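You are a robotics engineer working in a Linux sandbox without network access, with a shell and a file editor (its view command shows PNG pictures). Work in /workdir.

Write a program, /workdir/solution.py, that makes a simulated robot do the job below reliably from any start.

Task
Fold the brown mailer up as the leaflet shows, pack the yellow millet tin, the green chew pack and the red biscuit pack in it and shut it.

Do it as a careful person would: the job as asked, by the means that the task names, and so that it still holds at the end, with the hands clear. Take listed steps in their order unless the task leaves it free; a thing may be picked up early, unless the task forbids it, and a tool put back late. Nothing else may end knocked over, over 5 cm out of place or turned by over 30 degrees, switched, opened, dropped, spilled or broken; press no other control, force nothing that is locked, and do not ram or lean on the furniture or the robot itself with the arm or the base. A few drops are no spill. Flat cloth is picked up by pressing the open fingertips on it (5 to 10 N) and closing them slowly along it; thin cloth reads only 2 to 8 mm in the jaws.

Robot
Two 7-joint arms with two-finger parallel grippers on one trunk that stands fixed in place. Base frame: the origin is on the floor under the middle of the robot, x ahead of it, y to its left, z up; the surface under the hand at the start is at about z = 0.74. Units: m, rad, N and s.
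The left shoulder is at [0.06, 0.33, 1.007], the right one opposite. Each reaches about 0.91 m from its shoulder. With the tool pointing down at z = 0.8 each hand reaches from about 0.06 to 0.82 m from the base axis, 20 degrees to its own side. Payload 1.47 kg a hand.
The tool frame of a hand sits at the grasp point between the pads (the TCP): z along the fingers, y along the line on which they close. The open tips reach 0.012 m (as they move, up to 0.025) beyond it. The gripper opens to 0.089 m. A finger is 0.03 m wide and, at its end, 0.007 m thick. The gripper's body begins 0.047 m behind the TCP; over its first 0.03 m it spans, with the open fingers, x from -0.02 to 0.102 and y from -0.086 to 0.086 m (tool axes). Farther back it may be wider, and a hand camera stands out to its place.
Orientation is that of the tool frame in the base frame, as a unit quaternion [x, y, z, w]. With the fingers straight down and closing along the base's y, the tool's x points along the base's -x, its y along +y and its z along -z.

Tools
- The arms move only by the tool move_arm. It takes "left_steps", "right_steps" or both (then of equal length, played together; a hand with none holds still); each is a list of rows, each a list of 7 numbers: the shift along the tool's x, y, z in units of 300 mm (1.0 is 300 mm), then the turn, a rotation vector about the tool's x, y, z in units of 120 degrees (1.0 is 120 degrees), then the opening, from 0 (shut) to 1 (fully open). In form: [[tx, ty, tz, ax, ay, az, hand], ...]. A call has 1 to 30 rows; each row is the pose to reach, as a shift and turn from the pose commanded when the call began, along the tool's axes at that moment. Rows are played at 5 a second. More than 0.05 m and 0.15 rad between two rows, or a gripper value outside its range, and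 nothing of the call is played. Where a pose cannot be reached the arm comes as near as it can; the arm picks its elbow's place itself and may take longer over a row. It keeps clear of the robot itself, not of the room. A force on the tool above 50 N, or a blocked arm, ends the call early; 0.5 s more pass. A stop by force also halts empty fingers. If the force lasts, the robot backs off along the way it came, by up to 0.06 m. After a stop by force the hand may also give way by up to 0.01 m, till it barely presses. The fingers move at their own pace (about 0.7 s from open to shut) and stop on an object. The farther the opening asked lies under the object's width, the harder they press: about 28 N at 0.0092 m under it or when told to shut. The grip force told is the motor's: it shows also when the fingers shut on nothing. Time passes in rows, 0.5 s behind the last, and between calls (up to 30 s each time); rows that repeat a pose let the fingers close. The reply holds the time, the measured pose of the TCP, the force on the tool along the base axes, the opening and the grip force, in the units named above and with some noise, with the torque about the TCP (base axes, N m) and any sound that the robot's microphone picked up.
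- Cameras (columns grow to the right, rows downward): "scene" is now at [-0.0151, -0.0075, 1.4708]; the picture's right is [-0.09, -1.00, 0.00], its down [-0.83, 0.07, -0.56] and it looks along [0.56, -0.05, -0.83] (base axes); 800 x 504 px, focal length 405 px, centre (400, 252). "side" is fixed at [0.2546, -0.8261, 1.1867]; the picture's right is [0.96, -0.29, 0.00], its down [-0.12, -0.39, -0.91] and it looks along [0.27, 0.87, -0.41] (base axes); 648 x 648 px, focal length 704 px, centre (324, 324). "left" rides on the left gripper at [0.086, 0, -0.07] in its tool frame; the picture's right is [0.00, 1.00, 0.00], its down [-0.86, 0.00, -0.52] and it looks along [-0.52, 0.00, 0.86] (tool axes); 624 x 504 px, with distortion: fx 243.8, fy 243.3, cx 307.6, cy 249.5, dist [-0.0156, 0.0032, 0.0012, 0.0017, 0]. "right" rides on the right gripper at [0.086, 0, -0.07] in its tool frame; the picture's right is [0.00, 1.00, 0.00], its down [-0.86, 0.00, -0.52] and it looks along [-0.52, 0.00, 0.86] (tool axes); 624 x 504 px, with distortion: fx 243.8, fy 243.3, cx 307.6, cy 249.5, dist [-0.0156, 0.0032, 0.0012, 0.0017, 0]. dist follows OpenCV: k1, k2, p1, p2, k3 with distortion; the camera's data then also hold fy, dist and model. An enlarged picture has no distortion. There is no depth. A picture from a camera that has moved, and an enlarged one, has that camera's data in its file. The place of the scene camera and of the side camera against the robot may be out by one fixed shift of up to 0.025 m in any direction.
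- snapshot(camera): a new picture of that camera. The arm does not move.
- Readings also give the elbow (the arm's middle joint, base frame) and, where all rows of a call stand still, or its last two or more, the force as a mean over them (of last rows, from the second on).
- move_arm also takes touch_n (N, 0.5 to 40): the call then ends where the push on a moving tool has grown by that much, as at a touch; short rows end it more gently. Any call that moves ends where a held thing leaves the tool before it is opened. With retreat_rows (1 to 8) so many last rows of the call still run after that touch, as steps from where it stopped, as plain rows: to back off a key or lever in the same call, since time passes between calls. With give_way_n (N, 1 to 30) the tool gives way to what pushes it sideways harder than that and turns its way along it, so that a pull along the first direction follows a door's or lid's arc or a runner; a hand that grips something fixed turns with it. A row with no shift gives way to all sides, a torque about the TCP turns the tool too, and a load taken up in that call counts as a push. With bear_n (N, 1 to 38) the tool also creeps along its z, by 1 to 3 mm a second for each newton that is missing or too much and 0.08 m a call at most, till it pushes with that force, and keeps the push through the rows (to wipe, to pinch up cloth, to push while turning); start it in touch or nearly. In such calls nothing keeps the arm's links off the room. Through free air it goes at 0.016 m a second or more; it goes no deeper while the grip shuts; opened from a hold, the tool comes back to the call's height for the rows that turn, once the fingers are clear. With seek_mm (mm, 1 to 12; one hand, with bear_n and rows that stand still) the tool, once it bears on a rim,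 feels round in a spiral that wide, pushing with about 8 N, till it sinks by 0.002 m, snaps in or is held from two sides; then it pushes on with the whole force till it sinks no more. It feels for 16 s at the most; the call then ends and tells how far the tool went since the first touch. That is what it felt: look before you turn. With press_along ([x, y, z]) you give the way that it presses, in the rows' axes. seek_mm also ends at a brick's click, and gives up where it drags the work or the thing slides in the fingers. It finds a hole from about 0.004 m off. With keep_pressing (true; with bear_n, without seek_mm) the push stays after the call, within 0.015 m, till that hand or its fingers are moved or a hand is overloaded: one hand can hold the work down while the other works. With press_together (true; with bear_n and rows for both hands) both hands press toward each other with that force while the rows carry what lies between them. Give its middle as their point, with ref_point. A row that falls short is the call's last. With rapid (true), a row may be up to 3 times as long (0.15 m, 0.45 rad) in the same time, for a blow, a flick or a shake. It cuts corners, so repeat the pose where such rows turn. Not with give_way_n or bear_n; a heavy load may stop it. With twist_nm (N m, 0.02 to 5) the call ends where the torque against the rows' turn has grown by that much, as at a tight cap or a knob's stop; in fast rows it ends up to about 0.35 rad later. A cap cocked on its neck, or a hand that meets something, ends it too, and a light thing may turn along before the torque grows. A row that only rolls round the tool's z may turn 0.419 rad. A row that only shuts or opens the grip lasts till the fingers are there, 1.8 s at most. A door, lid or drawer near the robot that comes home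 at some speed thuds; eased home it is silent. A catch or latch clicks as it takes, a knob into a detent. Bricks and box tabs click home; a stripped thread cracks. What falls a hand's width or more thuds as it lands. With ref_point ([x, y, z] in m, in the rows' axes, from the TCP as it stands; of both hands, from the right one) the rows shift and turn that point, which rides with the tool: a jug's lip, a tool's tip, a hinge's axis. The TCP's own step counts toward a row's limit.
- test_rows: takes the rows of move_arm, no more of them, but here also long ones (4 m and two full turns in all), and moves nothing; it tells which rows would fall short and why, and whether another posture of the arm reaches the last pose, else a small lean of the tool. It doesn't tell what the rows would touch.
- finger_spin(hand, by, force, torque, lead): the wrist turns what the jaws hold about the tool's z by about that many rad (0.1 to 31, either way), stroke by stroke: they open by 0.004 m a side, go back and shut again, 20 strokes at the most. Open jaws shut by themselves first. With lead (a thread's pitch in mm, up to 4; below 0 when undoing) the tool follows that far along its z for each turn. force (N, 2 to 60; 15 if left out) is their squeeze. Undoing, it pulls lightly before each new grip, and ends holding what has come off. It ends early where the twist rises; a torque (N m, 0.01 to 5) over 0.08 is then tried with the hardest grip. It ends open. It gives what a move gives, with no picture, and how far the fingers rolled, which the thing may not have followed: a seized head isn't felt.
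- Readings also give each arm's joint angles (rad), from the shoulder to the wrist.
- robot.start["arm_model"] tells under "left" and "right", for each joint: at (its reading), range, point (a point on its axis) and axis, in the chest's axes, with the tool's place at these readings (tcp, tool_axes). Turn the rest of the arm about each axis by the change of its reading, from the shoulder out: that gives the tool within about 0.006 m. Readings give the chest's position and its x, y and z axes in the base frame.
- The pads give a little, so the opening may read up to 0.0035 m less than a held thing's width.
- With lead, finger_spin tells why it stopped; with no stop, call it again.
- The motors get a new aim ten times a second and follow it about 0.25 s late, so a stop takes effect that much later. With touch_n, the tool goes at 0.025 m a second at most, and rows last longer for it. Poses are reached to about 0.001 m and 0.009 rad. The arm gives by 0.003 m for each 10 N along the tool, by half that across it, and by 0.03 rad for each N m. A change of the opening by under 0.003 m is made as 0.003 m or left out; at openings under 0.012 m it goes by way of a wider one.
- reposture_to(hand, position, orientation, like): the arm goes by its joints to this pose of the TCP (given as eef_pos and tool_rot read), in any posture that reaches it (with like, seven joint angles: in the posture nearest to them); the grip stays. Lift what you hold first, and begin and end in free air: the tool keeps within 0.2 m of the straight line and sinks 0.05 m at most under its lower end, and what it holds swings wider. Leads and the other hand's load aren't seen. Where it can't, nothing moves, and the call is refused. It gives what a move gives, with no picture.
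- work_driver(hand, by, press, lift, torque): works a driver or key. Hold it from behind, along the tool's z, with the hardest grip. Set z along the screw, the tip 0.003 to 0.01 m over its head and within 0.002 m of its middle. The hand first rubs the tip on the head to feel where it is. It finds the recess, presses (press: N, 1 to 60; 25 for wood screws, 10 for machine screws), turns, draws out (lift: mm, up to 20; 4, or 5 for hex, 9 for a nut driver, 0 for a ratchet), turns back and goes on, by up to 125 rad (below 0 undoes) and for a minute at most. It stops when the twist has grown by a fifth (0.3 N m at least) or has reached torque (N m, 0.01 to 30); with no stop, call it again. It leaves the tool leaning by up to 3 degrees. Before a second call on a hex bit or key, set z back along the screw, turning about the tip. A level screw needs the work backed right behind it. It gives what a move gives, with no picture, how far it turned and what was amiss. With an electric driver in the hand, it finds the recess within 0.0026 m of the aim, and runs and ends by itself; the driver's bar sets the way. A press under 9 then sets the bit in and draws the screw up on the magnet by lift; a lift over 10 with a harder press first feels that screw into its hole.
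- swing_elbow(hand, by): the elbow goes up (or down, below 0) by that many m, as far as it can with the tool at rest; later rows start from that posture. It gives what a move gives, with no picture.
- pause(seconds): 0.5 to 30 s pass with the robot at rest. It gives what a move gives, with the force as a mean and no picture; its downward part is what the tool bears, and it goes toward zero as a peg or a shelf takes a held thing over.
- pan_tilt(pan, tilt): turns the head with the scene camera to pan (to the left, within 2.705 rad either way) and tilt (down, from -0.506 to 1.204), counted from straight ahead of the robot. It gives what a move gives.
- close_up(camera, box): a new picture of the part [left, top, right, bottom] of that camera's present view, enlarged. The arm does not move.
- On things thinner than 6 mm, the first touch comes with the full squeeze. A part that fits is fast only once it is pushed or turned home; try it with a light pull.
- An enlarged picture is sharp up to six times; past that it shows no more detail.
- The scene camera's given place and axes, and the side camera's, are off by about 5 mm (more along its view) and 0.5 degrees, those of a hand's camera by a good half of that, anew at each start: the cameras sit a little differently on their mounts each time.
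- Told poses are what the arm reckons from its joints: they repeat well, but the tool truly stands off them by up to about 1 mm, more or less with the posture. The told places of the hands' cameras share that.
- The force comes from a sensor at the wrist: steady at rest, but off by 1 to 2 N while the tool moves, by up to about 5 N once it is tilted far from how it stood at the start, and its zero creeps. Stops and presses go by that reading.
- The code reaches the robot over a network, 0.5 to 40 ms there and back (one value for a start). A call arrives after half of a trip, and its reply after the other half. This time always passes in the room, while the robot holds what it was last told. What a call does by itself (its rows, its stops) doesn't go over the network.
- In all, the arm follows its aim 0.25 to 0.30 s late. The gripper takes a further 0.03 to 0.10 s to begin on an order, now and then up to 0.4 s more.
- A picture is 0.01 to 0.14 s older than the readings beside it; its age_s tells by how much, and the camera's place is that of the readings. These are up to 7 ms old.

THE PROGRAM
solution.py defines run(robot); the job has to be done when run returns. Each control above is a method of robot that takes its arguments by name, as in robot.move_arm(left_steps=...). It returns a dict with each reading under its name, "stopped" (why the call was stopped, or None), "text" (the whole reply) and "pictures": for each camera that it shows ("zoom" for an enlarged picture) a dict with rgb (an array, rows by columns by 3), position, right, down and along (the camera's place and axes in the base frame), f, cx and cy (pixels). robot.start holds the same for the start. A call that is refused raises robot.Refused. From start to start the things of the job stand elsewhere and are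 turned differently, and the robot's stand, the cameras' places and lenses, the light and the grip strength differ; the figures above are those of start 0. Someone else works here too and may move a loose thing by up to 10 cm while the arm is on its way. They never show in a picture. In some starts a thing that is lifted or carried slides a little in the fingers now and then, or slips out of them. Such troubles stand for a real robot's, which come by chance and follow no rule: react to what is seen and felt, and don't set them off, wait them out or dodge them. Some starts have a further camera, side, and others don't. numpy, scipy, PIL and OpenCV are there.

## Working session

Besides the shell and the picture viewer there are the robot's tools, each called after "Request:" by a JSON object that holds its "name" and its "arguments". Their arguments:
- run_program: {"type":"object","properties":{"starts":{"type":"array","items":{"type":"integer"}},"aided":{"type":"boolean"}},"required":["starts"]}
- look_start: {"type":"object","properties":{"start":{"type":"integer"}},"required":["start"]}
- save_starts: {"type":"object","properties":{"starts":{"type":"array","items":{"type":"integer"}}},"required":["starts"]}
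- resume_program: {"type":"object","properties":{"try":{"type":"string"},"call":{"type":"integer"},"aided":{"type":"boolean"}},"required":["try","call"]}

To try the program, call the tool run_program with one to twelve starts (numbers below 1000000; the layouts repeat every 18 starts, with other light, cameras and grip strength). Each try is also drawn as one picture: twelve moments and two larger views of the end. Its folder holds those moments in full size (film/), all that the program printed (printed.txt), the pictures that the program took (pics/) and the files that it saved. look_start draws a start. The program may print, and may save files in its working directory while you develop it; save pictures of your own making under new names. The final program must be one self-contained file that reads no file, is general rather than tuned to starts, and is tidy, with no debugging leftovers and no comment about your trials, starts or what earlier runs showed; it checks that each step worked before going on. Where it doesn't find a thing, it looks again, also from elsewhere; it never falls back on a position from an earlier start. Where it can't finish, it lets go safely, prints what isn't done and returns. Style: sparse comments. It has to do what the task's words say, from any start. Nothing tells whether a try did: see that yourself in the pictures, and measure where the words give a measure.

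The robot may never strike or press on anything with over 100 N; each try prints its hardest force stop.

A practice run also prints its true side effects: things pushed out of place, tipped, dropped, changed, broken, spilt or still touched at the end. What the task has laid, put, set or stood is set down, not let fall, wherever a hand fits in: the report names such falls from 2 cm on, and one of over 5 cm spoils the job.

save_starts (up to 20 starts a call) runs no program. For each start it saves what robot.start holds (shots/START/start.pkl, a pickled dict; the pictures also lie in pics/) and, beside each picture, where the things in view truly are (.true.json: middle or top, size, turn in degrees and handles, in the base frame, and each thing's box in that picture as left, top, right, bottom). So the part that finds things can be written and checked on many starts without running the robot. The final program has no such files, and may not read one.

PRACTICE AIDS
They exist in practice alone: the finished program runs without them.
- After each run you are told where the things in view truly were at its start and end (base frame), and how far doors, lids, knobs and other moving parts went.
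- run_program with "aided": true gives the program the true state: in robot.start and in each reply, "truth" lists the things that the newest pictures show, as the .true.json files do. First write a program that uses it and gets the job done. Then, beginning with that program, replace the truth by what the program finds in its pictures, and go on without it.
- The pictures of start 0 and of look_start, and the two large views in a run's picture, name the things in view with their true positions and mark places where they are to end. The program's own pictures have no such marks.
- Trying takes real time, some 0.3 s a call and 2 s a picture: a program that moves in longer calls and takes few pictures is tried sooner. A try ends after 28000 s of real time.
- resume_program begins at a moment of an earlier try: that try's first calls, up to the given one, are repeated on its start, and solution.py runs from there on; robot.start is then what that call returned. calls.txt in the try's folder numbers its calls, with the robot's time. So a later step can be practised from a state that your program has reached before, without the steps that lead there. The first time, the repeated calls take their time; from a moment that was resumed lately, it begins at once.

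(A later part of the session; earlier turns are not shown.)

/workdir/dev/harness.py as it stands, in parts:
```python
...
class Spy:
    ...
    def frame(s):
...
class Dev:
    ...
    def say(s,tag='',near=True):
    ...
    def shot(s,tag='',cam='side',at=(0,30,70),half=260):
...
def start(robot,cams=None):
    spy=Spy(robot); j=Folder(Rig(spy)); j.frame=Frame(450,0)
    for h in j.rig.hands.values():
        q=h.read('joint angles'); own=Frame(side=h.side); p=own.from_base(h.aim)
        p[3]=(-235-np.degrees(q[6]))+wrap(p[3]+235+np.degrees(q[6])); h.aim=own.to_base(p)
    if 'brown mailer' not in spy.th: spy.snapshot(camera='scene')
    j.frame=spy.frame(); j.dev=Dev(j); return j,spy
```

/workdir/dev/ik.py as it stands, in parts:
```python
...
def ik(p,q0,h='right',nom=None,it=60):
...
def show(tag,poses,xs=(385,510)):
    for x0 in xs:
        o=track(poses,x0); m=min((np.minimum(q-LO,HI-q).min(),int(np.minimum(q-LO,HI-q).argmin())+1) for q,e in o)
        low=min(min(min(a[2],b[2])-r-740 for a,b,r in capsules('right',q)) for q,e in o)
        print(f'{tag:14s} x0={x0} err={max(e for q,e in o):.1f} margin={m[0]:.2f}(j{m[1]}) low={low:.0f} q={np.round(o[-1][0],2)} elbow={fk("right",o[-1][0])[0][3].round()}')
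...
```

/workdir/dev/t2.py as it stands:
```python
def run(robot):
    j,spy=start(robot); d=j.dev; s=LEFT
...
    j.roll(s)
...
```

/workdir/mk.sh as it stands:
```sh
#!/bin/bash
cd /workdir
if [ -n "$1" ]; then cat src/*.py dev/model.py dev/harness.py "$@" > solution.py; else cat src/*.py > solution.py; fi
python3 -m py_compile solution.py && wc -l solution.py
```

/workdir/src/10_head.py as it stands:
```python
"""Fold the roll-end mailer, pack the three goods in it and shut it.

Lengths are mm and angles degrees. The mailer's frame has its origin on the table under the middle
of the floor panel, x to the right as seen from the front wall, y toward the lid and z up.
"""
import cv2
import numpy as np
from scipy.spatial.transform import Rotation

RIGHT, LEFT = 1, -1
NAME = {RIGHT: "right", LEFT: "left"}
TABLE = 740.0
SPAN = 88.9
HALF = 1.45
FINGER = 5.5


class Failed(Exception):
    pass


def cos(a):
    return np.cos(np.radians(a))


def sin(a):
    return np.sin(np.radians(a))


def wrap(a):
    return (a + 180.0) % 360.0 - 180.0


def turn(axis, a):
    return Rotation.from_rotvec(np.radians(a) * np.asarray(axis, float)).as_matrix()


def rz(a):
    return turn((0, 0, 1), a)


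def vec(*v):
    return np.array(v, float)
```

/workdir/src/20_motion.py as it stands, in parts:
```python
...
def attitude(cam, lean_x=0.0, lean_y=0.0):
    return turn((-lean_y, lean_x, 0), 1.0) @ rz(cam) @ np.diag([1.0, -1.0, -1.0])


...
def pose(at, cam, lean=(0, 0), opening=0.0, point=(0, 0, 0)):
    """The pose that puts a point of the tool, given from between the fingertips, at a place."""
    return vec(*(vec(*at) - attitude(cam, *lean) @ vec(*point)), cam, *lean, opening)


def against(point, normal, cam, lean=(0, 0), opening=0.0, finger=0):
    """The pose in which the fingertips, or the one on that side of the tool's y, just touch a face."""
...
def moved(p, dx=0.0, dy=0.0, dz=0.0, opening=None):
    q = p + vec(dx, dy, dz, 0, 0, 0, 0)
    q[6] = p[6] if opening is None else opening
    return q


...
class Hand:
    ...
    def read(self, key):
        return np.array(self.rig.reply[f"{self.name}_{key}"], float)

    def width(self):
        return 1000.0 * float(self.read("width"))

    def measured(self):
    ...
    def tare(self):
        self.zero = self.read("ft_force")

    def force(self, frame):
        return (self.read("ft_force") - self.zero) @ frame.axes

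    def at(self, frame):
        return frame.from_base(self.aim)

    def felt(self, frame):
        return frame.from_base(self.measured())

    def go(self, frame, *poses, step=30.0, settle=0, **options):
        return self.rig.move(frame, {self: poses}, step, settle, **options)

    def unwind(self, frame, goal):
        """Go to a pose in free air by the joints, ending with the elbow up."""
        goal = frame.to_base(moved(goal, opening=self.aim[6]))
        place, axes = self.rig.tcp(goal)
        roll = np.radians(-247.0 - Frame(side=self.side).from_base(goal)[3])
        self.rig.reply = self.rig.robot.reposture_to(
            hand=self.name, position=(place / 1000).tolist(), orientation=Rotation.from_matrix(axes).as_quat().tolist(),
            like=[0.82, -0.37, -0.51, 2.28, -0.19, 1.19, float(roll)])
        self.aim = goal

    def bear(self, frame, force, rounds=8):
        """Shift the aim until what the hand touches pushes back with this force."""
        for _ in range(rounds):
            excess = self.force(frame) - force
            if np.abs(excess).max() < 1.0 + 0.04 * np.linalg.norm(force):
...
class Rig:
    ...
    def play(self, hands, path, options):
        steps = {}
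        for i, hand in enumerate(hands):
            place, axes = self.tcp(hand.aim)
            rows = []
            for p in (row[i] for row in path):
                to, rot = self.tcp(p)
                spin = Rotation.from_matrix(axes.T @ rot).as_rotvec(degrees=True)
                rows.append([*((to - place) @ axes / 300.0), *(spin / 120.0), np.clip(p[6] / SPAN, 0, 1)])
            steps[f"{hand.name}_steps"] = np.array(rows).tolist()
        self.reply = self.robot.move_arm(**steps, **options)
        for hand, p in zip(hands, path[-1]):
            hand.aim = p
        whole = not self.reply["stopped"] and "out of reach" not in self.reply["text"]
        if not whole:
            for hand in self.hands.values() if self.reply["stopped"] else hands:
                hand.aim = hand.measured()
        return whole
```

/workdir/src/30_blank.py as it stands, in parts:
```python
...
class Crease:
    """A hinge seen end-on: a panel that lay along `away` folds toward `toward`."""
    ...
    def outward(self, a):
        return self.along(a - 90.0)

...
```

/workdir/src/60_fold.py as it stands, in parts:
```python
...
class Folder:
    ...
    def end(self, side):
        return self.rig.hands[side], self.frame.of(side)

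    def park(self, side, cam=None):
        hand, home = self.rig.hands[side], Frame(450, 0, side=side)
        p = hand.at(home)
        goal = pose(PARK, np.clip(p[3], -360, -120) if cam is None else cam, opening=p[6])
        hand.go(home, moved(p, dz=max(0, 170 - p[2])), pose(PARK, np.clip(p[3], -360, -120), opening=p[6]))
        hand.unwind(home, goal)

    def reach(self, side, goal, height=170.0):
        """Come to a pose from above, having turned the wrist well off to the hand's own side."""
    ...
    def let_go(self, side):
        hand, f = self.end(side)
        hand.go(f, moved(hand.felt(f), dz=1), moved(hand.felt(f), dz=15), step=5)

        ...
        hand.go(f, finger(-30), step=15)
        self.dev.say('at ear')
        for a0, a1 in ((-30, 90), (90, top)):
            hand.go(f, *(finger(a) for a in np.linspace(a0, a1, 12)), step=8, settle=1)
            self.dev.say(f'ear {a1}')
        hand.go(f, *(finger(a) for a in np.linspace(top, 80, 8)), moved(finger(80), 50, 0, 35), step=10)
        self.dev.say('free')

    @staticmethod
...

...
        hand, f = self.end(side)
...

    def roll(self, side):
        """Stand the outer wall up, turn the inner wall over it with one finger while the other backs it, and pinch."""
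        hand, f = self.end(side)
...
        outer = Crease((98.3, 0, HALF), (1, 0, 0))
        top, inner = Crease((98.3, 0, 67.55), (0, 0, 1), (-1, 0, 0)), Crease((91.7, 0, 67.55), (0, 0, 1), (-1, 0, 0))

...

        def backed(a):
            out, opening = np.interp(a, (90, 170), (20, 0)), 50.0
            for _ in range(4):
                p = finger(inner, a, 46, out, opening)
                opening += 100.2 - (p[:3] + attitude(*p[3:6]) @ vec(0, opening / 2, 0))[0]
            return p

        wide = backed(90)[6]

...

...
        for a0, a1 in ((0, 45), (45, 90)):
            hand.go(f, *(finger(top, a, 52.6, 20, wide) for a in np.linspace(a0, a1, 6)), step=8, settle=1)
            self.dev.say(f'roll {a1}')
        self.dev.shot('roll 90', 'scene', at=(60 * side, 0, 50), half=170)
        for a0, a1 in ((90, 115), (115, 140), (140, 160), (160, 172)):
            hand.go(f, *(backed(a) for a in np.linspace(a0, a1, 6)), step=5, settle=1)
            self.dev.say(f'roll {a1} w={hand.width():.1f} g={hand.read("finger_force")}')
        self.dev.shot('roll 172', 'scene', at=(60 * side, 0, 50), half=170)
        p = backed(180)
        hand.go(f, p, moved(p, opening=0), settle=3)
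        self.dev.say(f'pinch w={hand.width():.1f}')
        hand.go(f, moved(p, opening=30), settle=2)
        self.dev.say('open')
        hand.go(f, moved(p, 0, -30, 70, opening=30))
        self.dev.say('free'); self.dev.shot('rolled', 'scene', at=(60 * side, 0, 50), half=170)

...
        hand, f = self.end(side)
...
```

```bash
cd /workdir
python3 - <<'E'
s=open('src/60_fold.py').read()
a=s.index("    def roll(")
s=s[:a]+'''    @staticmethod
    def on_front(angle, x=40.0, r=32.0, opening=0.0):
        return pose(Crease((x, -56.3, HALF), (0, -1, 0)).at(angle, r), -360, (0, angle - 90), opening)

    def grip_front(self, side, angle):
        hand, f = self.end(side)
        self.reach(side, self.on_front(angle, r=85, opening=50))
        hand.go(f, self.on_front(angle, opening=50), step=12)
        hand.go(f, self.on_front(angle, opening=8), self.on_front(angle), settle=3)
        self.dev.say(f'grip w={hand.width():.1f}')

    def roll(self, side):
        """Stand the outer wall up, turn the inner wall over it with one finger while the other backs it, and pinch."""
        hand, f = self.end(side)
        holder, g = self.end(-side)
        outer = Crease((98.3, 0, HALF), (1, 0, 0))
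        top, inner = Crease((98.3, 0, 67.55), (0, 0, 1), (-1, 0, 0)), Crease((91.7, 0, 67.55), (0, 0, 1), (-1, 0, 0))

        def finger(crease, a, r, out, opening, front=-24):
            return against(crease.at(a, r, HALF), crease.outward(a), -270, (out, front), opening, -1)

        def backed(a):
            out, opening = np.interp(a, (90, 170), (20, 0)), 50.0
            for _ in range(4):
                p = finger(inner, a, 46, out, opening)
                opening += 100.2 - (p[:3] + attitude(*p[3:6]) @ vec(0, opening / 2, 0))[0]
            return p

        wide = backed(90)[6]

        def under(a):
            lean = np.interp(a, (30, 90), (40, 20)), np.interp(a, (15, 70), (0, -24))
            opening = np.interp(a, (35, 80), (0, wide))
            return pose(outer.at(a, 119, HALF), -270, lean, opening, (0, -opening / 2 - FINGER, 0))

        self.reach(side, moved(under(5), 45, 0, 5))
        held = holder.at(g)
        holder.go(g, moved(held, dz=22) + vec(0, 0, 0, 0, 3, 0, 0), step=6, settle=1)
        self.dev.say('lifted'); self.dev.shot('lifted', at=(60 * side, 0, 50), half=200)
        hand.go(f, under(5), step=10)
        self.dev.say('under')
        holder.go(g, moved(held, dz=-3), step=6, settle=1)
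        self.dev.say('down')
        for a0, a1 in ((5, 30), (30, 60), (60, 90)):
            hand.go(f, *(under(a) for a in np.linspace(a0, a1, 7)), step=12, settle=1)
            self.dev.say(f'outer {a1}')
        holder.go(g, *(moved(self.on_front(a), dz=-3) for a in (80, 85, 90)), step=4, settle=1)
        self.dev.say('front up'); self.dev.shot('outer up', 'scene', at=(60 * side, 0, 50), half=170)
        for a0, a1 in ((0, 45), (45, 90)):
            hand.go(f, *(finger(top, a, 52.6, 20, wide) for a in np.linspace(a0, a1, 6)), step=8, settle=1)
            self.dev.say(f'roll {a1}')
        self.dev.shot('roll 90', 'scene', at=(60 * side, 0, 50), half=170)
        for a0, a1 in ((90, 115), (115, 140), (140, 160), (160, 172)):
            hand.go(f, *(backed(a) for a in np.linspace(a0, a1, 6)), step=5, settle=1)
            self.dev.say(f'roll {a1} w={hand.width():.1f} g={hand.read("finger_force")}')
        self.dev.shot('roll 172', 'scene', at=(60 * side, 0, 50), half=170)
        p = backed(180)
        hand.go(f, p, moved(p, opening=0), settle=3)
        self.dev.say(f'pinch w={hand.width():.1f}')
        hand.go(f, moved(p, opening=30), settle=2)
        self.dev.say('open')
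        hand.go(f, moved(p, 0, -30, 70, opening=30))
        self.dev.say('free'); self.dev.shot('rolled', 'scene', at=(60 * side, 0, 50), half=170)

    def drop_front(self, side):
        hand, f = self.end(side)
        p = hand.felt(f)
        hand.go(f, moved(p, opening=0), moved(p, opening=30), settle=2)
        hand.go(f, moved(p, *-60 * attitude(*p[3:6])[:, 2], opening=30), step=15)
'''
open('src/60_fold.py','w').write(s)
open('dev/t2.py','w').write('''def run(robot):
    j,spy=start(robot); d=j.dev; s=LEFT
    j.grip_front(-s,72); j.frame=spy.frame()
    j.roll(s)
    j.park(s); j.drop_front(-s); j.park(-s); spy.snapshot(camera='scene'); d.say('CHECK end'); d.shot('end',at=(0,0,50),half=170)
''')
E
./mk.sh dev/t2.py
```

```text
653 solution.py
```

Request:
{"name": "resume_program", "arguments": {"try": "023_start0", "call": 172, "aided": true}}

```text
start 0: the program ran to its end; ended at 400 s after 39 calls; force stops 0; side effects: none; picture: runs/026_start0/film.png
truly, at the start (base frame, m): brown mailer middle [0.453, -0.07, 0.741], turned -69.0 degrees; yellow millet tin middle [0.6, 0.274, 0.748], turned 97.0 degrees; brown mailer inside top [0.457, -0.068, 0.743], turned -69.0 degrees; green chew pack middle [0.386, -0.354, 0.748], turned 30.0 degrees; red biscuit pack middle [0.571, -0.404, 0.748], turned -151.0 degrees; brown mailer left wall top middle [0.393, 0.087, 0.741], turned to 0.0 degrees (shut 90.0, open 0.0); brown mailer left inner wall middle [0.38, 0.12, 0.741], turned to 0.0 degrees (shut 90.0, open 0.0); brown mailer left outer wall middle [0.406, 0.053, 0.741], turned to -0.0 degrees (shut 90.0, open 0.0); brown mailer right front ear middle [0.414, -0.213, 0.741], turned to -0.0 degrees (shut 90.0, open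 0.0); brown mailer left front ear middle [0.328, 0.011, 0.741], turned to -0.0 degrees (shut 90.0, open 0.0); brown mailer left back ear middle [0.493, 0.074, 0.741], turned to 0.0 degrees (shut 90.0, open 0.0); brown mailer right outer wall middle [0.501, -0.192, 0.741], turned to -0.0 degrees (shut 90.0, open 0.0); brown mailer right wall top middle [0.514, -0.226, 0.741], turned to 0.0 degrees (shut 90.0, open 0.0); brown mailer right inner wall middle [0.527, -0.26, 0.741], turned to 0.0 degrees (shut 90.0, open 0.0); brown mailer front wall middle [0.37, -0.102, 0.741], turned to 0.0 degrees (shut 90.0, open 0.0); brown mailer left lid wing middle [0.579, 0.098, 0.741], turned to 0.0 degrees (shut 90.0, open 0.0)
truly, at the end (base frame, m): brown mailer middle [0.479, -0.008, 0.741], turned -87.0 degrees; yellow millet tin middle [0.6, 0.274, 0.748], turned 97.0 degrees; brown mailer inside top [0.483, -0.007, 0.743], turned -87.0 degrees; green chew pack middle [0.386, -0.354, 0.748], turned 30.0 degrees; red biscuit pack middle [0.571, -0.404, 0.748], turned -151.0 degrees; brown mailer left inner wall middle [0.473, 0.107, 0.817], turned to 64.2 degrees (shut 90.0, open 0.0); brown mailer left wall top middle [0.471, 0.134, 0.795], turned to 31.1 degrees (shut 90.0, open 0.0); brown mailer right lid wing middle [0.58, -0.109, 0.857], turned to 33.7 degrees (shut 90.0, open 0.0); brown mailer left lid wing middle [0.579, 0.11, 0.852], turned to 1.0 degrees (shut 90.0, open 0.0); brown mailer right front ear middle [0.446, -0.11, 0.778], turned to 78.3 degrees (shut 90.0, open 0.0); brown mailer right inner wall middle [0.491, -0.211, 0.742], turned to 0.0 degrees (shut 90.0, open 0.0); brown mailer right wall top middle [0.489, -0.175, 0.742], turned to 0.2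 degrees (shut 90.0, open 0.0); brown mailer left outer wall middle [0.472, 0.112, 0.767], turned to 49.9 degrees (shut 90.0, open 0.0); brown mailer left front ear middle [0.435, 0.088, 0.778], turned to 82.9 degrees (shut 90.0, open 0.0); brown mailer right back ear middle [0.533, -0.107, 0.78], turned to 73.4 degrees (shut 90.0, open 0.0); brown mailer left back ear middle [0.521, 0.095, 0.78], turned to 78.5 degrees (shut 90.0, open 0.0)
truly, parts that move: brown mailer left wall top turns from 90 (shut) to 0 (open) degrees: 0 at the start, -0.5 to 62.7 on the way, 31.1 at the end; brown mailer left inner wall turns from 90 (shut) to 0 (open) degrees: 0 at the start, 0 to 110.4 on the way, 64.2 at the end; brown mailer left outer wall turns from 90 (shut) to 0 (open) degrees: -0 at the start, -0 to 90.4 on the way, 49.9 at the end; brown mailer right front ear turns from 90 (shut) to 0 (open) degrees: -0 at the start, -0 to 78.5 on the way, 78.3 at the end; brown mailer left front ear turns from 90 (shut) to 0 (open) degrees: -0 at the start, -0 to 90.1 on the way, 82.9 at the end; brown mailer left back ear turns from 90 (shut) to 0 (open) degrees: 0 at the start, 0 to 98.4 on the way, 78.5 at the end; brown mailer right outer wall turns from 90 (shut) to 0 (open) degrees: -0 at the start, -0 to 2.5 on the way, 0.4 at the end; brown mailer right wall top turns from 90 (shut) to 0 (open) degrees: 0 at the start, 0 to 0.3 on the way, 0.2 at the end
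#5 grip w=2.7 d[0.1 0.3]/-0.0 Rwing=34 Lwing=1 RfE=78 RbE=74 LfE=83 LbE=78 front=72 back=64
#9 lifted d[-2.5 -1.1]/0.5 tilt9 Router=2 front=63
#12 under d[-2.  -0.9]/0.5 tilt9 Linner=2 Ltop=3 Louter=5 Fl[-0.9 -0.3 -0.1]
#13 down d[-1.   0.5]/0.2 Linner=6 Ltop=6 Router=1 front=72 Louter=10 Fr[ 1.3 -3.1  7.6] Fl[-1.5  0.3 -0.4] !l:link-Linner8
#14 outer 30 d[-1.   0.9]/0.0 Linner=8 Ltop=9 Louter=28 Fr[ 0.3 -1.2  5.4] Fl[-0.9  0.2 -0.4]
#15 outer 60 d[-0.9  1.1]/0.2 Linner=6 Ltop=7 Louter=59 Fr[ 0.8 -0.   4.6]
#16 outer 90 d[-0.9  1.1]/0.0 Ltop=6 LfE=89 LbE=89 Louter=88 Fr[ 1.  -1.   5.8]
#17 front up d[0.1 1.4]/0.2 Linner=4 front=90 Fr[1.1 0.  5.5]
#20 roll 45 d[0.1 1.2]/0.2 Linner=13 Ltop=29 LfE=90 LbE=92 Louter=90 Fr[1.7 0.1 4.7] Fl[-1.8  0.4  2. ]
#21 roll 90 d[1.1 0.9]/0.0 Linner=29 Ltop=63 LbE=98 Fr[ 2.5 -0.7  5.1] Fl[-1.6  0.3  2.9] !hh10link
#23 roll 115 w=53.6 g=0.3 d[0.3 1.2]/0.2 Linner=62 Ltop=53 LbE=95 Fr[ 2.3 -0.8  5.5] Fl[-0.3 -0.5  2.4] !hh5link
#24 roll 140 w=42.9 g=3.0 d[0.1 1.2]/0.2 Linner=94 Ltop=42 LbE=93 Fr[ 1.1 -0.2  5.3] Fl[-0.1 -0.2  8.5] !hh18link
#25 roll 160 w=36.9 g=24.2 d[0.1 1.2]/0.2 Linner=108 Ltop=36 LbE=89 Louter=89 Fr[0.4 0.5 5.2] Fl[ 0.7 -2.4 17.4] !hh21body
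#26 roll 172 w=36.1 g=27.4 d[0.1 1.2]/0.2 Linner=110 Ltop=35 Fr[0.2 0.5 4.8] Fl[ 6.5 -2.6 22.9] !hh17body !l:link-Louter7,link-Ltop7
#28 pinch w=36.1 d[0.1 1.2]/0.2 back=65 Fr[0.2 0.7 4.3] Fl[ 9.4 -4.6 27.6] !hh17body !l:link-Louter7,link-Ltop7
#29 open d[-0.9  1.2]/0.2  Fr[-1.4  1.5  4. ] Fl[ 7.7 -4.8 27. ] !hh17body !l:link-Louter7,link-Ltop7
  >>#30 stopped in row 3 (left hand): the held thing left the tool; the commanded pose is now the measured one
#30 free d[-3.8  1. ]/0.5 tilt2 Linner=69 Ltop=33 LfE=88 LbE=79 Router=2 Louter=69 Fl[-0.4  0.4  1. ] !hh7link
#38 CHECK end d[-3.3  3. ]/0.0 Rwing=34 RfE=78 Linner=64 RbE=73 Ltop=31 LfE=83 LbE=78 Router=0 front=78 back=66 Louter=50
```

View /workdir/runs/026_start0/shots.png

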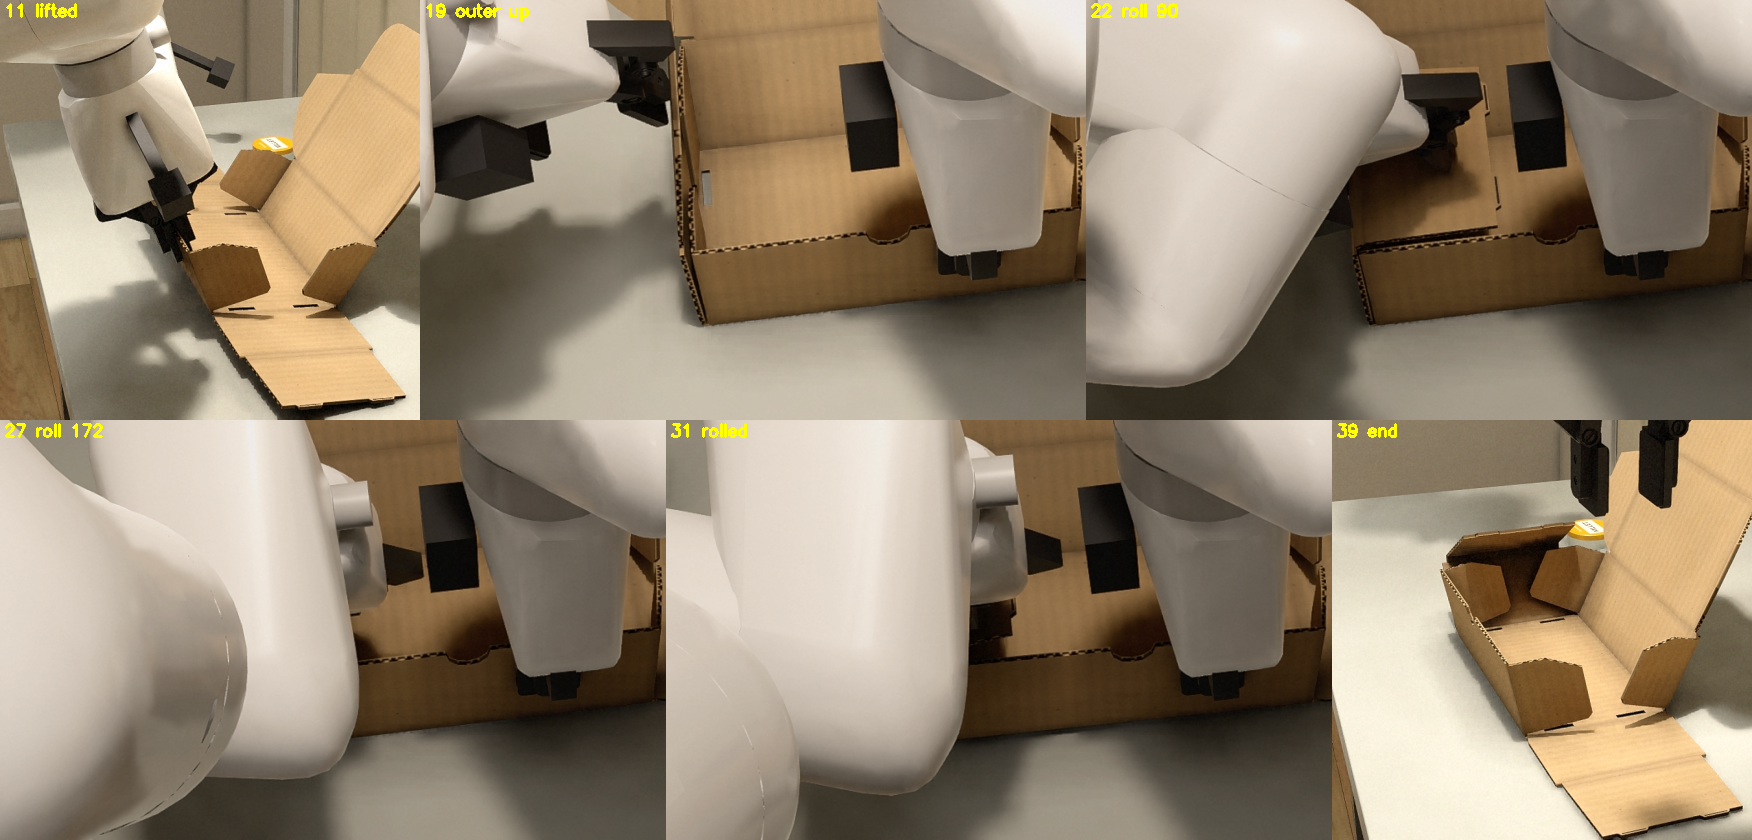

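```bash
cd /workdir
cat dev/ik.py; python3 - <<'E'
import pickle
s=pickle.load(open('/workdir/shots/0/start.pkl','rb'))
for h in ('left','right'): print(h,s['arm_model'][h]['range'] if 'range' in s['arm_model'][h] else [j['range'] for j in s['arm_model'][h]['joints']])
E
```

```text
import numpy as np
for f in ('src/10_head.py','src/20_motion.py','src/30_blank.py','dev/model.py'): exec(open('/workdir/'+f).read())
LO=np.array([-3.054,-2.025,-3.054,-0.052,-3.054,-1.658,-3.054]); HI=np.array([3.054,2.059,3.054,3.159,3.054,3.107,3.054])
def ik(p,q0,h='right',nom=None,it=60):
    c,R=Rig.tcp(p); q=np.array(q0,float)
    for k in range(it):
        P,A,t,Q=fk(h,q); e=np.r_[c-t,200*Rotation.from_matrix(R@Q.T).as_rotvec()]
        J=np.vstack([np.cross(A,t-P).T,200*A.T]); Ji=J.T@np.linalg.inv(J@J.T+30*np.eye(6))
        d=Ji@e
        if nom is not None and k<it-10: d+=(np.eye(7)-Ji@J)@((nom-q)*[1,1,1,0,1,0,0])*0.3
        q=np.clip(q+d*min(1,0.3/max(np.abs(d).max(),1e-9)),LO,HI)
        if nom is None and np.abs(e).max()<0.05: break
    return q,np.abs(e).max()
NOM=np.array([0.8,-0.3,-0.5,1.8,-0.3,1.7,0])
def track(poses,x0,y0=0,nom=NOM):
    f=Frame(x0,y0); p0=f.to_base(pose((240,-20,230),poses[0][3])); q=NOM.copy(); q[6]=np.radians(-poses[0][3]-230)
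    q,e=ik(p0,q,nom=NOM); out=[]
    for p in poses:
        p=f.to_base(p)
        for k in range(1,7): q,e=ik(p0+(p-p0)*k/6,q,nom=nom,it=20)
        p0=p; out.append((q.copy(),e))
    return out
def show(tag,poses,xs=(385,510)):
    for x0 in xs:
        o=track(poses,x0); m=min((np.minimum(q-LO,HI-q).min(),int(np.minimum(q-LO,HI-q).argmin())+1) for q,e in o)
        low=min(min(min(a[2],b[2])-r-740 for a,b,r in capsules('right',q)) for q,e in o)
        print(f'{tag:14s} x0={x0} err={max(e for q,e in o):.1f} margin={m[0]:.2f}(j{m[1]}) low={low:.0f} q={np.round(o[-1][0],2)} elbow={fk("right",o[-1][0])[0][3].round()}')
if __name__=='__main__':
    for cam in (-90,-180,-270,-360): show(f'park{cam}',[pose((240,-20,230),cam)],(450,))
    show('hold',[pose((-10,0,10),-360,(25,0))])
    show('pryF',[pose((40,-128,0),-180),pose((40,-80,60),-180)])
    show('pryB',[pose((122,222,0),-199)]); show('pryB2',[pose((122,222,0),-379)])
    show('overF',[pose((65,-100,30),-270,(57,-30)),pose((65,-70,55),-270,(45,-12)),pose((65,-5,42),-270,(15,0))])
    show('overB',[pose((65,105,30),-270,(57,30)),pose((65,70,55),-270,(45,12)),pose((65,5,42),-270,(15,0))])
    show('earF',[pose((135,-90,35),-270,(55,0)),pose((58,-32,35),-270,(55,0))])
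    show('earB',[pose((135,90,35),-270,(55,0)),pose((58,32,35),-270,(55,0))])
    show('pryS',[pose((245,0,0),-270)])
    show('pryS90',[pose((245,0,0),-90)])
    show('roll',[pose((150,0,110),-90,(25,0)),pose((70,0,55),-90,(25,0)),pose((95,0,20),-90)])
    show('wing',[pose((135,90,115),-270,(80,0)),pose((45,40,115),-270,(70,-20))])
    show('wing90',[pose((135,90,115),-90,(80,0))])
    show('wing180',[pose((135,90,115),-180,(80,0))])
    show('flapTop',[pose((0,75,195),-180,(0,7)),pose((0,60,190),-180,(0,-45)),pose((0,50,170),-180,(0,-95))],(385,450,510))
    show('flapTop360',[pose((0,75,195),-360,(0,7)),pose((0,60,190),-360,(0,-45)),pose((0,50,170),-360,(0,-95))],(385,450,510))
    show('straddle',[pose((20,-20,100),-360,(0,-17))]); show('straddle180',[pose((20,-20,100),-180,(0,-17))])
left [[-3.05433, 3.05433], [-2.02458, 2.05949], [-3.05433, 3.05433], [-0.05236, 3.15905], [-3.05433, 3.05433], [-1.65806, 3.10669], [-3.05433, 3.05433]]
right [[-3.05433, 3.05433], [-2.02458, 2.05949], [-3.05433, 3.05433], [-0.05236, 3.15905], [-3.05433, 3.05433], [-1.65806, 3.10669], [-3.05433, 3.05433]]
```

```bash
cd /workdir; cat > dev/ik2.py <<'E'
exec(open('/workdir/dev/ik.py').read().split("if __name__")[0])
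for cam in (-90,-80,-100):
  show(f'pinch{cam}',[pose((95,0,30),cam)],(400,450,500,540))
show('roll90',[pose((222,0,5),-90,(40,0)),pose((150,0,110),-90,(25,0)),pose((70,0,55),-90,(25,0)),pose((95,0,20),-90)],(400,450,500,540))
show('pinch270',[pose((95,8,33),-270,(0,-35))],(400,450,500,540))
show('erect360',[pose((98,0,60),-360)],(400,450,500,540))
show('erect180',[pose((98,0,60),-180)],(400,450,500,540))
E
python3 dev/ik2.py
```

```text
pinch-90       x0=400 err=0.0 margin=0.46(j7) low=162 q=[ 0.9   0.14 -0.29  2.45  0.07  0.56 -2.59] elbow=[ 128. -269. 1290.]
pinch-90       x0=450 err=0.0 margin=0.37(j7) low=162 q=[ 0.81  0.25 -0.27  2.29  0.12  0.61 -2.68] elbow=[ 154. -251. 1278.]
pinch-90       x0=500 err=0.0 margin=0.30(j7) low=162 q=[ 0.73  0.37 -0.25  2.12  0.14  0.67 -2.75] elbow=[ 182. -238. 1262.]
pinch-90       x0=540 err=0.0 margin=0.26(j7) low=162 q=[ 0.67  0.46 -0.23  1.97  0.16  0.73 -2.79] elbow=[ 205. -229. 1247.]
pinch-80       x0=400 err=0.0 margin=0.29(j7) low=162 q=[ 0.9   0.14 -0.29  2.45  0.07  0.56 -2.77] elbow=[ 128. -269. 1290.]
pinch-80       x0=450 err=0.0 margin=0.20(j7) low=162 q=[ 0.81  0.25 -0.27  2.29  0.12  0.61 -2.86] elbow=[ 154. -251. 1278.]
pinch-80       x0=500 err=0.0 margin=0.13(j7) low=162 q=[ 0.73  0.37 -0.25  2.12  0.14  0.67 -2.93] elbow=[ 182. -238. 1262.]
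pinch-80       x0=540 err=0.0 margin=0.09(j7) low=162 q=[ 0.67  0.46 -0.23  1.97  0.16  0.73 -2.97] elbow=[ 205. -229. 1246.]
pinch-100      x0=400 err=0.0 margin=0.64(j7) low=162 q=[ 0.9   0.14 -0.29  2.45  0.07  0.56 -2.42] elbow=[ 128. -269. 1290.]
pinch-100      x0=450 err=0.0 margin=0.55(j7) low=162 q=[ 0.81  0.25 -0.27  2.29  0.12  0.61 -2.51] elbow=[ 154. -251. 1278.]
pinch-100      x0=500 err=0.0 margin=0.48(j7) low=162 q=[ 0.73  0.37 -0.25  2.12  0.14  0.67 -2.58] elbow=[ 182. -238. 1262.]
pinch-100      x0=540 err=0.0 margin=0.44(j7) low=162 q=[ 0.67  0.46 -0.23  1.97  0.16  0.73 -2.62] elbow=[ 205. -229. 1247.]
roll90         x0=400 err=60.5 margin=0.00(j7) low=96 q=[ 0.88  0.16 -0.27  2.46  0.09  0.53 -2.6 ] elbow=[ 133. -263. 1288.]
roll90         x0=450 err=0.2 margin=0.00(j7) low=96 q=[ 2.44 -0.88 -1.82  2.21 -1.09  1.01 -1.87] elbow=[ 272. -443. 1183.]
roll90         x0=500 err=146.2 margin=0.00(j7) low=97 q=[ 0.72  0.39 -0.23  2.12  0.15  0.64 -2.75] elbow=[ 187. -235. 1259.]
roll90         x0=540 err=121.4 margin=0.00(j7) low=97 q=[ 0.66  0.48 -0.22  1.97  0.16  0.7  -2.79] elbow=[ 210. -228. 1243.]
pinch270       x0=400 err=0.0 margin=0.54(j4) low=134 q=[ 0.98  0.07 -0.33  2.62 -1.7   0.34  2.28] elbow=[ 113. -282. 1296.]
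pinch270       x0=450 err=0.0 margin=0.68(j4) low=134 q=[ 0.93  0.18 -0.38  2.48 -1.71  0.25  2.22] elbow=[ 136. -261. 1287.]
pinch270       x0=500 err=0.0 margin=0.81(j4) low=134 q=[ 0.92  0.3  -0.46  2.35 -1.66  0.16  2.13] elbow=[ 158. -240. 1273.]
pinch270       x0=540 err=0.0 margin=0.74(j4) low=134 q=[ 1.38  0.55 -0.92  2.42 -0.43 -0.16  1.1 ] elbow=[ 134. -161. 1241.]
erect360       x0=400 err=0.0 margin=0.72(j4) low=192 q=[ 0.93  0.05 -0.33  2.44  0.03  0.65  2.15] elbow=[ 112. -288. 1297.]
erect360       x0=450 err=0.0 margin=0.87(j4) low=192 q=[ 0.85  0.18 -0.31  2.29  0.09  0.69  2.04] elbow=[ 139. -265. 1287.]
erect360       x0=500 err=0.0 margin=1.05(j4) low=192 q=[ 0.77  0.3  -0.29  2.11  0.13  0.74  1.97] elbow=[ 168. -247. 1272.]
erect360       x0=540 err=0.0 margin=1.13(j7) low=192 q=[ 0.7   0.4  -0.27  1.96  0.15  0.79  1.92] elbow=[ 193. -236. 1257.]
erect180       x0=400 err=0.0 margin=0.72(j4) low=192 q=[ 0.93  0.05 -0.33  2.44  0.03  0.65 -0.99] elbow=[ 112. -288. 1297.]
erect180       x0=450 err=0.0 margin=0.87(j4) low=192 q=[ 0.85  0.18 -0.31  2.29  0.09  0.69 -1.1 ] elbow=[ 139. -265. 1287.]
erect180       x0=500 err=0.0 margin=1.04(j4) low=192 q=[ 0.77  0.3  -0.29  2.11  0.13  0.74 -1.18] elbow=[ 168. -247. 1272.]
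erect180       x0=540 err=0.0 margin=1.20(j4) low=192 q=[ 0.7   0.4  -0.27  1.96  0.15  0.79 -1.22] elbow=[ 192. -237. 1257.]
```

```bash
cd /workdir; python3 - <<'E'
s=open('src/60_fold.py').read()
a=s.index("    def roll("); b=s.index("    def drop_front(")
s=s[:a]+'''    def erect(self, side):
        """Press on the top edges of both ears and close the fingers, which draws both long walls upright."""
        hand, f = self.end(side)

        def astride(opening, z):
            return pose((97, 0, z), -360, (0, np.interp(opening, (12, 50), (-4, 0))), opening)

        self.reach(side, astride(80, 82))
        z = 82.0
        for opening in (80, 68, 56, 44, 32, 22, 14):
            z -= np.interp(opening, (14, 68, 80), (3.0, 1.5, 8.0))
            hand.go(f, astride(opening, z), step=4, settle=1)
            for _ in range(8):
                lack = 12.0 - hand.force(f)[2]
                if abs(lack) < 2.0:
                    break
                z -= np.clip(0.35 * lack, -3, 3)
                hand.go(f, astride(opening, z), step=4, settle=1)
            self.dev.say(f'erect {opening} z={hand.felt(f)[2]:.1f}')

    def pinch_end(self, side):
        hand, f = self.end(side)
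        self.reach(side, pose((96, 0, 90), -90, opening=44))
        hand.go(f, pose((96, 0, 28), -90, opening=44), step=15)
        hand.go(f, pose((95, 0, 28), -90, opening=14), pose((95, 0, 28), -90), settle=3)
        self.dev.say(f'pinch w={hand.width():.1f}')

    def roll(self, side):
        """Stand the outer wall up, turn the inner wall over it with one finger while the other backs it, and pinch."""
        hand, f = self.end(side)
        holder, g = self.end(-side)
        outer = Crease((98.3, 6, HALF), (1, 0, 0))
        top, inner = Crease((98.3, 6, 67.55), (0, 0, 1), (-1, 0, 0)), Crease((91.7, 6, 67.55), (0, 0, 1), (-1, 0, 0))

        def finger(crease, a, r, out, opening, front=-35):
            return against(crease.at(a, r, HALF), crease.outward(a), -270, (out, front), opening, -1)

        def backed(a):
            out, opening = np.interp(a, (90, 170), (20, 0)), 50.0
            for _ in range(4):
                p = finger(inner, a, np.interp(a, (90, 160), (46, 36)), out, opening)
                opening += 100.2 - (p[:3] + attitude(*p[3:6]) @ vec(0, opening / 2, 0))[0]
            return p

        wide = backed(90)[6]

        def under(a):
            lean = np.interp(a, (30, 90), (40, 20)), np.interp(a, (15, 70), (0, -35))
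            opening = np.interp(a, (35, 80), (0, wide))
            return pose(outer.at(a, 119, HALF), -270, lean, opening, (0, -opening / 2 - FINGER, 0))

        self.reach(side, moved(under(5), 45, 0, 5))
        held = holder.at(g)
        holder.go(g, moved(held, dz=10) + vec(0, 0, 0, 0, 4.5, 0, 0), step=4, settle=1)
        self.dev.say('lifted')
        hand.go(f, under(5), step=10)
        self.dev.say('under')
        holder.go(g, moved(held, dz=-2), step=4, settle=1)
        self.dev.say('down')
        for a0, a1 in ((5, 30), (30, 60), (60, 90)):
            hand.go(f, *(under(a) for a in np.linspace(a0, a1, 7)), step=12, settle=1)
            self.dev.say(f'outer {a1}')
        for a0, a1 in ((0, 45), (45, 90)):
            hand.go(f, *(finger(top, a, 52.6, 20, wide) for a in np.linspace(a0, a1, 6)), step=8, settle=1)
            self.dev.say(f'roll {a1}')
        for a0, a1 in ((90, 115), (115, 140), (140, 160), (160, 172)):
            hand.go(f, *(backed(a) for a in np.linspace(a0, a1, 6)), step=5, settle=1)
            self.dev.say(f'roll {a1} w={hand.width():.1f} g={hand.read("finger_force")}')
        p = backed(180)
        hand.go(f, p, moved(p, opening=0), settle=3)
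        self.dev.say(f'pinch w={hand.width():.1f}')
        self.drop_front(side)
        self.dev.say('free')

'''+s[b:]
open('src/60_fold.py','w').write(s)
open('dev/t2.py','w').write('''def run(robot):
    j,spy=start(robot); d=j.dev; s=LEFT
    j.erect(s); j.frame=spy.frame(); j.pinch_end(-s); d.shot('pinched',at=(0,0,50),half=170)
    j.let_go(s); j.park(s,-270); d.say('CHECK held'); j.frame=spy.frame()
    j.roll(s)
    j.park(s); j.drop_front(-s); j.park(-s); spy.snapshot(camera='scene'); d.say('CHECK end'); d.shot('end',at=(0,0,50),half=170); d.shot('end','scene',at=(0,0,50),half=170)
''')
E
./mk.sh dev/t2.py
```

```text
675 solution.py
```

Request:
{"name": "resume_program", "arguments": {"try": "023_start0", "call": 172, "aided": true}}

```text
start 0: the program ran to its end; ended at 449 s after 69 calls; force stops 0; side effects: none; picture: runs/027_start0/film.png
truly, at the start (base frame, m): brown mailer middle [0.453, -0.07, 0.741], turned -69.0 degrees; yellow millet tin middle [0.6, 0.274, 0.748], turned 97.0 degrees; brown mailer inside top [0.457, -0.068, 0.743], turned -69.0 degrees; green chew pack middle [0.386, -0.354, 0.748], turned 30.0 degrees; red biscuit pack middle [0.571, -0.404, 0.748], turned -151.0 degrees; brown mailer left wall top middle [0.393, 0.087, 0.741], turned to 0.0 degrees (shut 90.0, open 0.0); brown mailer left inner wall middle [0.38, 0.12, 0.741], turned to 0.0 degrees (shut 90.0, open 0.0); brown mailer left outer wall middle [0.406, 0.053, 0.741], turned to -0.0 degrees (shut 90.0, open 0.0); brown mailer right front ear middle [0.414, -0.213, 0.741], turned to -0.0 degrees (shut 90.0, open 0.0); brown mailer left front ear middle [0.328, 0.011, 0.741], turned to -0.0 degrees (shut 90.0, open 0.0);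 brown mailer left back ear middle [0.493, 0.074, 0.741], turned to 0.0 degrees (shut 90.0, open 0.0); brown mailer right outer wall middle [0.501, -0.192, 0.741], turned to -0.0 degrees (shut 90.0, open 0.0); brown mailer right wall top middle [0.514, -0.226, 0.741], turned to 0.0 degrees (shut 90.0, open 0.0); brown mailer right inner wall middle [0.527, -0.26, 0.741], turned to 0.0 degrees (shut 90.0, open 0.0); brown mailer front wall middle [0.37, -0.102, 0.741], turned to 0.0 degrees (shut 90.0, open 0.0); brown mailer left lid wing middle [0.579, 0.098, 0.741], turned to 0.0 degrees (shut 90.0, open 0.0)
truly, at the end (base frame, m): brown mailer middle [0.475, 0.011, 0.741], turned -93.0 degrees; yellow millet tin middle [0.6, 0.274, 0.748], turned 97.0 degrees; brown mailer inside top [0.479, 0.011, 0.743], turned -93.0 degrees; green chew pack middle [0.386, -0.354, 0.748], turned 30.0 degrees; red biscuit pack middle [0.571, -0.404, 0.748], turned -151.0 degrees; brown mailer right lid wing middle [0.549, -0.101, 0.861], turned to 33.7 degrees (shut 90.0, open 0.0); brown mailer left lid wing middle [0.576, 0.117, 0.856], turned to -0.7 degrees (shut 90.0, open 0.0); brown mailer left front ear middle [0.441, 0.112, 0.778], turned to 82.7 degrees (shut 90.0, open 0.0); brown mailer left inner wall middle [0.487, 0.215, 0.742], turned to 0.4 degrees (shut 90.0, open 0.0); brown mailer right inner wall middle [0.462, -0.192, 0.742], turned to -0.1 degrees (shut 90.0, open 0.0); brown mailer left wall top middle [0.485, 0.179, 0.742], turned to -0.5 degrees (shut 90.0, open 0.0); brown mailer left back ear middle [0.526, 0.115, 0.778], turned to 61.4 degrees (shut 90.0, open 0.0); brown mailer right wall top middle [0.465, -0.156, 0.742], turned to 0.2 degrees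 (shut 90.0, open 0.0); brown mailer right front ear middle [0.429, -0.086, 0.778], turned to 78.7 degrees (shut 90.0, open 0.0); brown mailer right back ear middle [0.512, -0.093, 0.779], turned to 73.5 degrees (shut 90.0, open 0.0); brown mailer left outer wall middle [0.483, 0.143, 0.742], turned to 0.0 degrees (shut 90.0, open 0.0)
truly, parts that move: brown mailer left wall top turns from 90 (shut) to 0 (open) degrees: 0 at the start, -0.5 to 0 on the way, -0.5 at the end; brown mailer left inner wall turns from 90 (shut) to 0 (open) degrees: 0 at the start, 0 to 0.5 on the way, 0.4 at the end; brown mailer left outer wall turns from 90 (shut) to 0 (open) degrees: -0 at the start, -0 to 0.5 on the way, 0 at the end; brown mailer right front ear turns from 90 (shut) to 0 (open) degrees: -0 at the start, -0 to 78.7 on the way, 78.7 at the end; brown mailer left front ear turns from 90 (shut) to 0 (open) degrees: -0 at the start, -0 to 89 on the way, 82.7 at the end; brown mailer left back ear turns from 90 (shut) to 0 (open) degrees: 0 at the start, 0 to 79.8 on the way, 61.4 at the end; brown mailer right outer wall turns from 90 (shut) to 0 (open) degrees: -0 at the start, -0 to -0 on the way, 0 at the end; brown mailer right wall top turns from 90 (shut) to 0 (open) degrees: 0 at the start, 0 to 0.2 on the way, 0.2 at the end
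#10 erect 80 z=56.7 d[0.2 0.5]/-0.2 Rwing=34 RfE=78 RbE=74 LfE=84 LbE=79 back=78 front=77 Fr[-0.2  0.8  0.2] Fl[-0.4  0.   5.6] !l:link-lid3,link-Lwing0
#14 erect 68 z=53.6 d[0.2 0.5]/-0.2 back=81 front=85 lid=-3 Fr[-0.2  0.8  0.3] Fl[-1.2 -0.2 11.8] !l:link-lid3,link-Lwing0
#17 erect 56 z=50.0 d[0.2 0.5]/-0.2 back=83 front=92 lid=-5 Fr[-0.2  0.9  0.2] Fl[-0.8  0.4 10.2] !l:link-lid3,link-Lwing0
#26 erect 44 z=32.4 d[0.2 0.5]/-0.2 LbE=72 back=85 lid=-1 Fr[-0.2  1.   0.2] Fl[-0.2 -1.6  8. ] !l:link-lid3,link-LfE7,link-LbE6,link-Lwing0
#29 erect 32 z=33.3 d[0.4 0.7]/-0.4 back=86 Fr[-0.1  0.9  0.2] Fl[-1.6 -3.4 12.4] !l:link-lid4,link-LfE8,link-Lwing0
  >>#30 stopped in row 2 (left hand): the held thing left the tool; the commanded pose is now the measured one
#31 erect 22 z=28.7 d[ 0.1 -0.2]/-0.1 LbE=68 back=76 Fr[-0.1  1.1  0.3] Fl[-1.   1.9 12.8] !l:link-LfE4,link-LbE8
#34 erect 14 z=28.0 d[ 0.1 -0.2]/-0.1  Fr[-0.   1.   0.4] Fl[-0.5  4.9 12.3] !l:link-LfE4,link-LbE7
  >>#36 stopped (left hand): the held thing left the tool; the commanded pose is now the measured one
#39 pinch w=0.0 d[-0.1 -1.4]/0.2 LfE=82 front=84 Fl[-0.1  0.   1.2] !l:link-LfE4,link-LbE7
#44 CHECK held d[-0.5 -1.7]/0.6 Rwing=34 RfE=78 RbE=74 LfE=82 LbE=64 back=74 front=77
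#46 lifted d[-0.1 -0. ]/0.0 
#47 under d[-0.1 -0.2]/0.0 
#48 down d[-0.1 -0.2]/0.0 
#49 outer 30 d[-0.2 -0.3]/-0.0 
#50 outer 60 d[-0.2 -0.3]/-0.0 
#51 outer 90 d[-0.2 -0.3]/-0.0 
#52 roll 45 d[-0.2 -0.3]/-0.0 
#53 roll 90 d[-0.2 -0.3]/-0.0 
#54 roll 115 w=49.0 g=0.2 d[-0.2 -0.3]/-0.0 
#55 roll 140 w=38.0 g=0.1 d[ 0.5 -1.1]/0.4 LfE=83
#56 roll 160 w=23.9 g=0.1 d[ 1.5 -2. ]/0.9  Fl[-0.2  0.5  0.9] !l:link-LfE7
#57 roll 172 w=15.6 g=0.1 d[ 2.  -1.7]/1.0 LfE=84 Fl[-0.2  0.4  1. ] !l:link-LfE6
#58 pinch w=2.7 d[ 1.1 -4.5]/-0.3 LfE=89 Fl[0.2 0.9 1.1] !l:link-LfE4
#60 free d[ 1.1 -4.8]/-0.4 LfE=83 LbE=61 Fl[-0.2  0.4  0.9]
#67 CHECK end d[-22.    2.8]/-6.4 Rwing=34 RfE=79 RbE=74 LfE=83 LbE=61 back=72 front=76
```

View /workdir/runs/027_start0/shots.png

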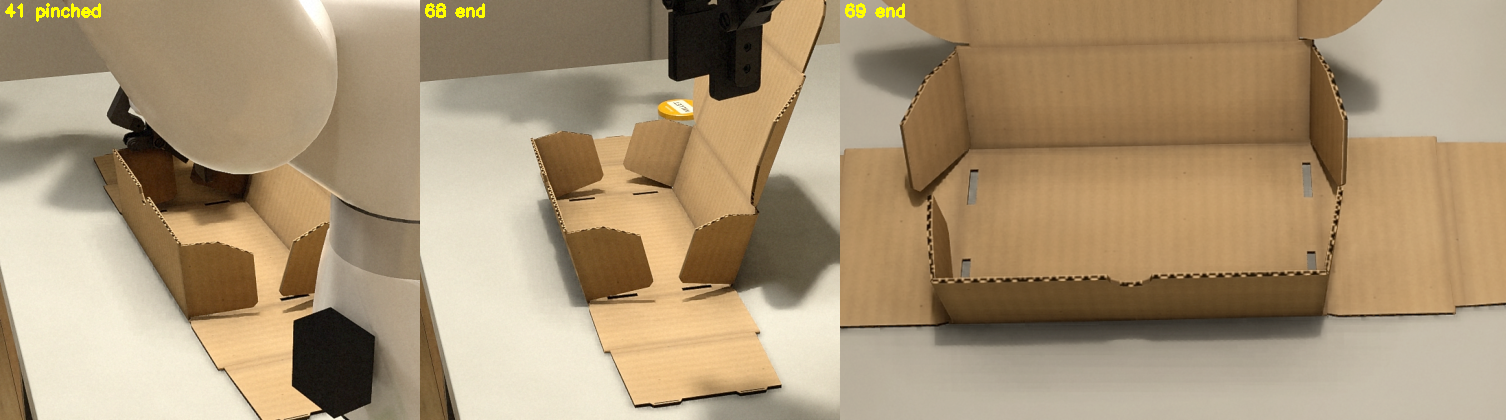

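```bash
cd /workdir; python3 - <<'E'
import json
for t in json.load(open('shots/0/pics/000_scene.true.json')): print(t)
E
```

```text
time_s
things
```

```bash
cd /workdir; python3 - <<'E'
s=open('src/20_motion.py').read()
s=s.replace('''        self.aim = goal

    def bear''','''        self.aim = goal
        if self.rig.reply["stopped"]:
            self.rig.resync(self.rig.hands.values())
            raise Failed("the arm was stopped on its way")

    def bear''')
s=s.replace('''            for hand in self.hands.values() if self.reply["stopped"] else hands:
                hand.aim = hand.measured()
        return whole
''','''            self.resync(self.hands.values() if self.reply["stopped"] else hands)
        return whole

    @staticmethod
    def resync(hands):
        for hand in hands:
            hand.aim = hand.measured()
''')
open('src/20_motion.py','w').write(s)
open('dev/t3.py','w').write('''def run(robot):
    j,spy=start(robot); d=j.dev; s=LEFT
    hand,f=j.end(s)
    j.reach(s,pose((97,-60,90),-360))
    def local(p,th):
        y=-p[1]-56.3; z=p[2]-HALF
        return f's={-y*sin(th)+z*cos(th):.1f} r={y*cos(th)+z*sin(th):.1f}'
    for y in (-78,-70,-62,-54,-46,-38,-30,-24,-18):
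        hand.go(f,pose((99,y,78),-360),settle=2); hand.tare()
        hand.go(f,pose((99,y,30),-360),step=2,touch_n=0.8)
        hand.go(f,hand.at(f),settle=1)
        p=hand.felt(f); th=spy.ang['front']
        print(y,p[:3],hand.force(f),th,spy.ang['front ear',s],local(p+[0,5.5,0,0,0,0,0],th),local(p-[0,5.5,0,0,0,0,0],th))
        hand.go(f,pose((99,y,78),-360))
    j.park(s)
''')
E
./mk.sh dev/t3.py
```

```text
691 solution.py
```

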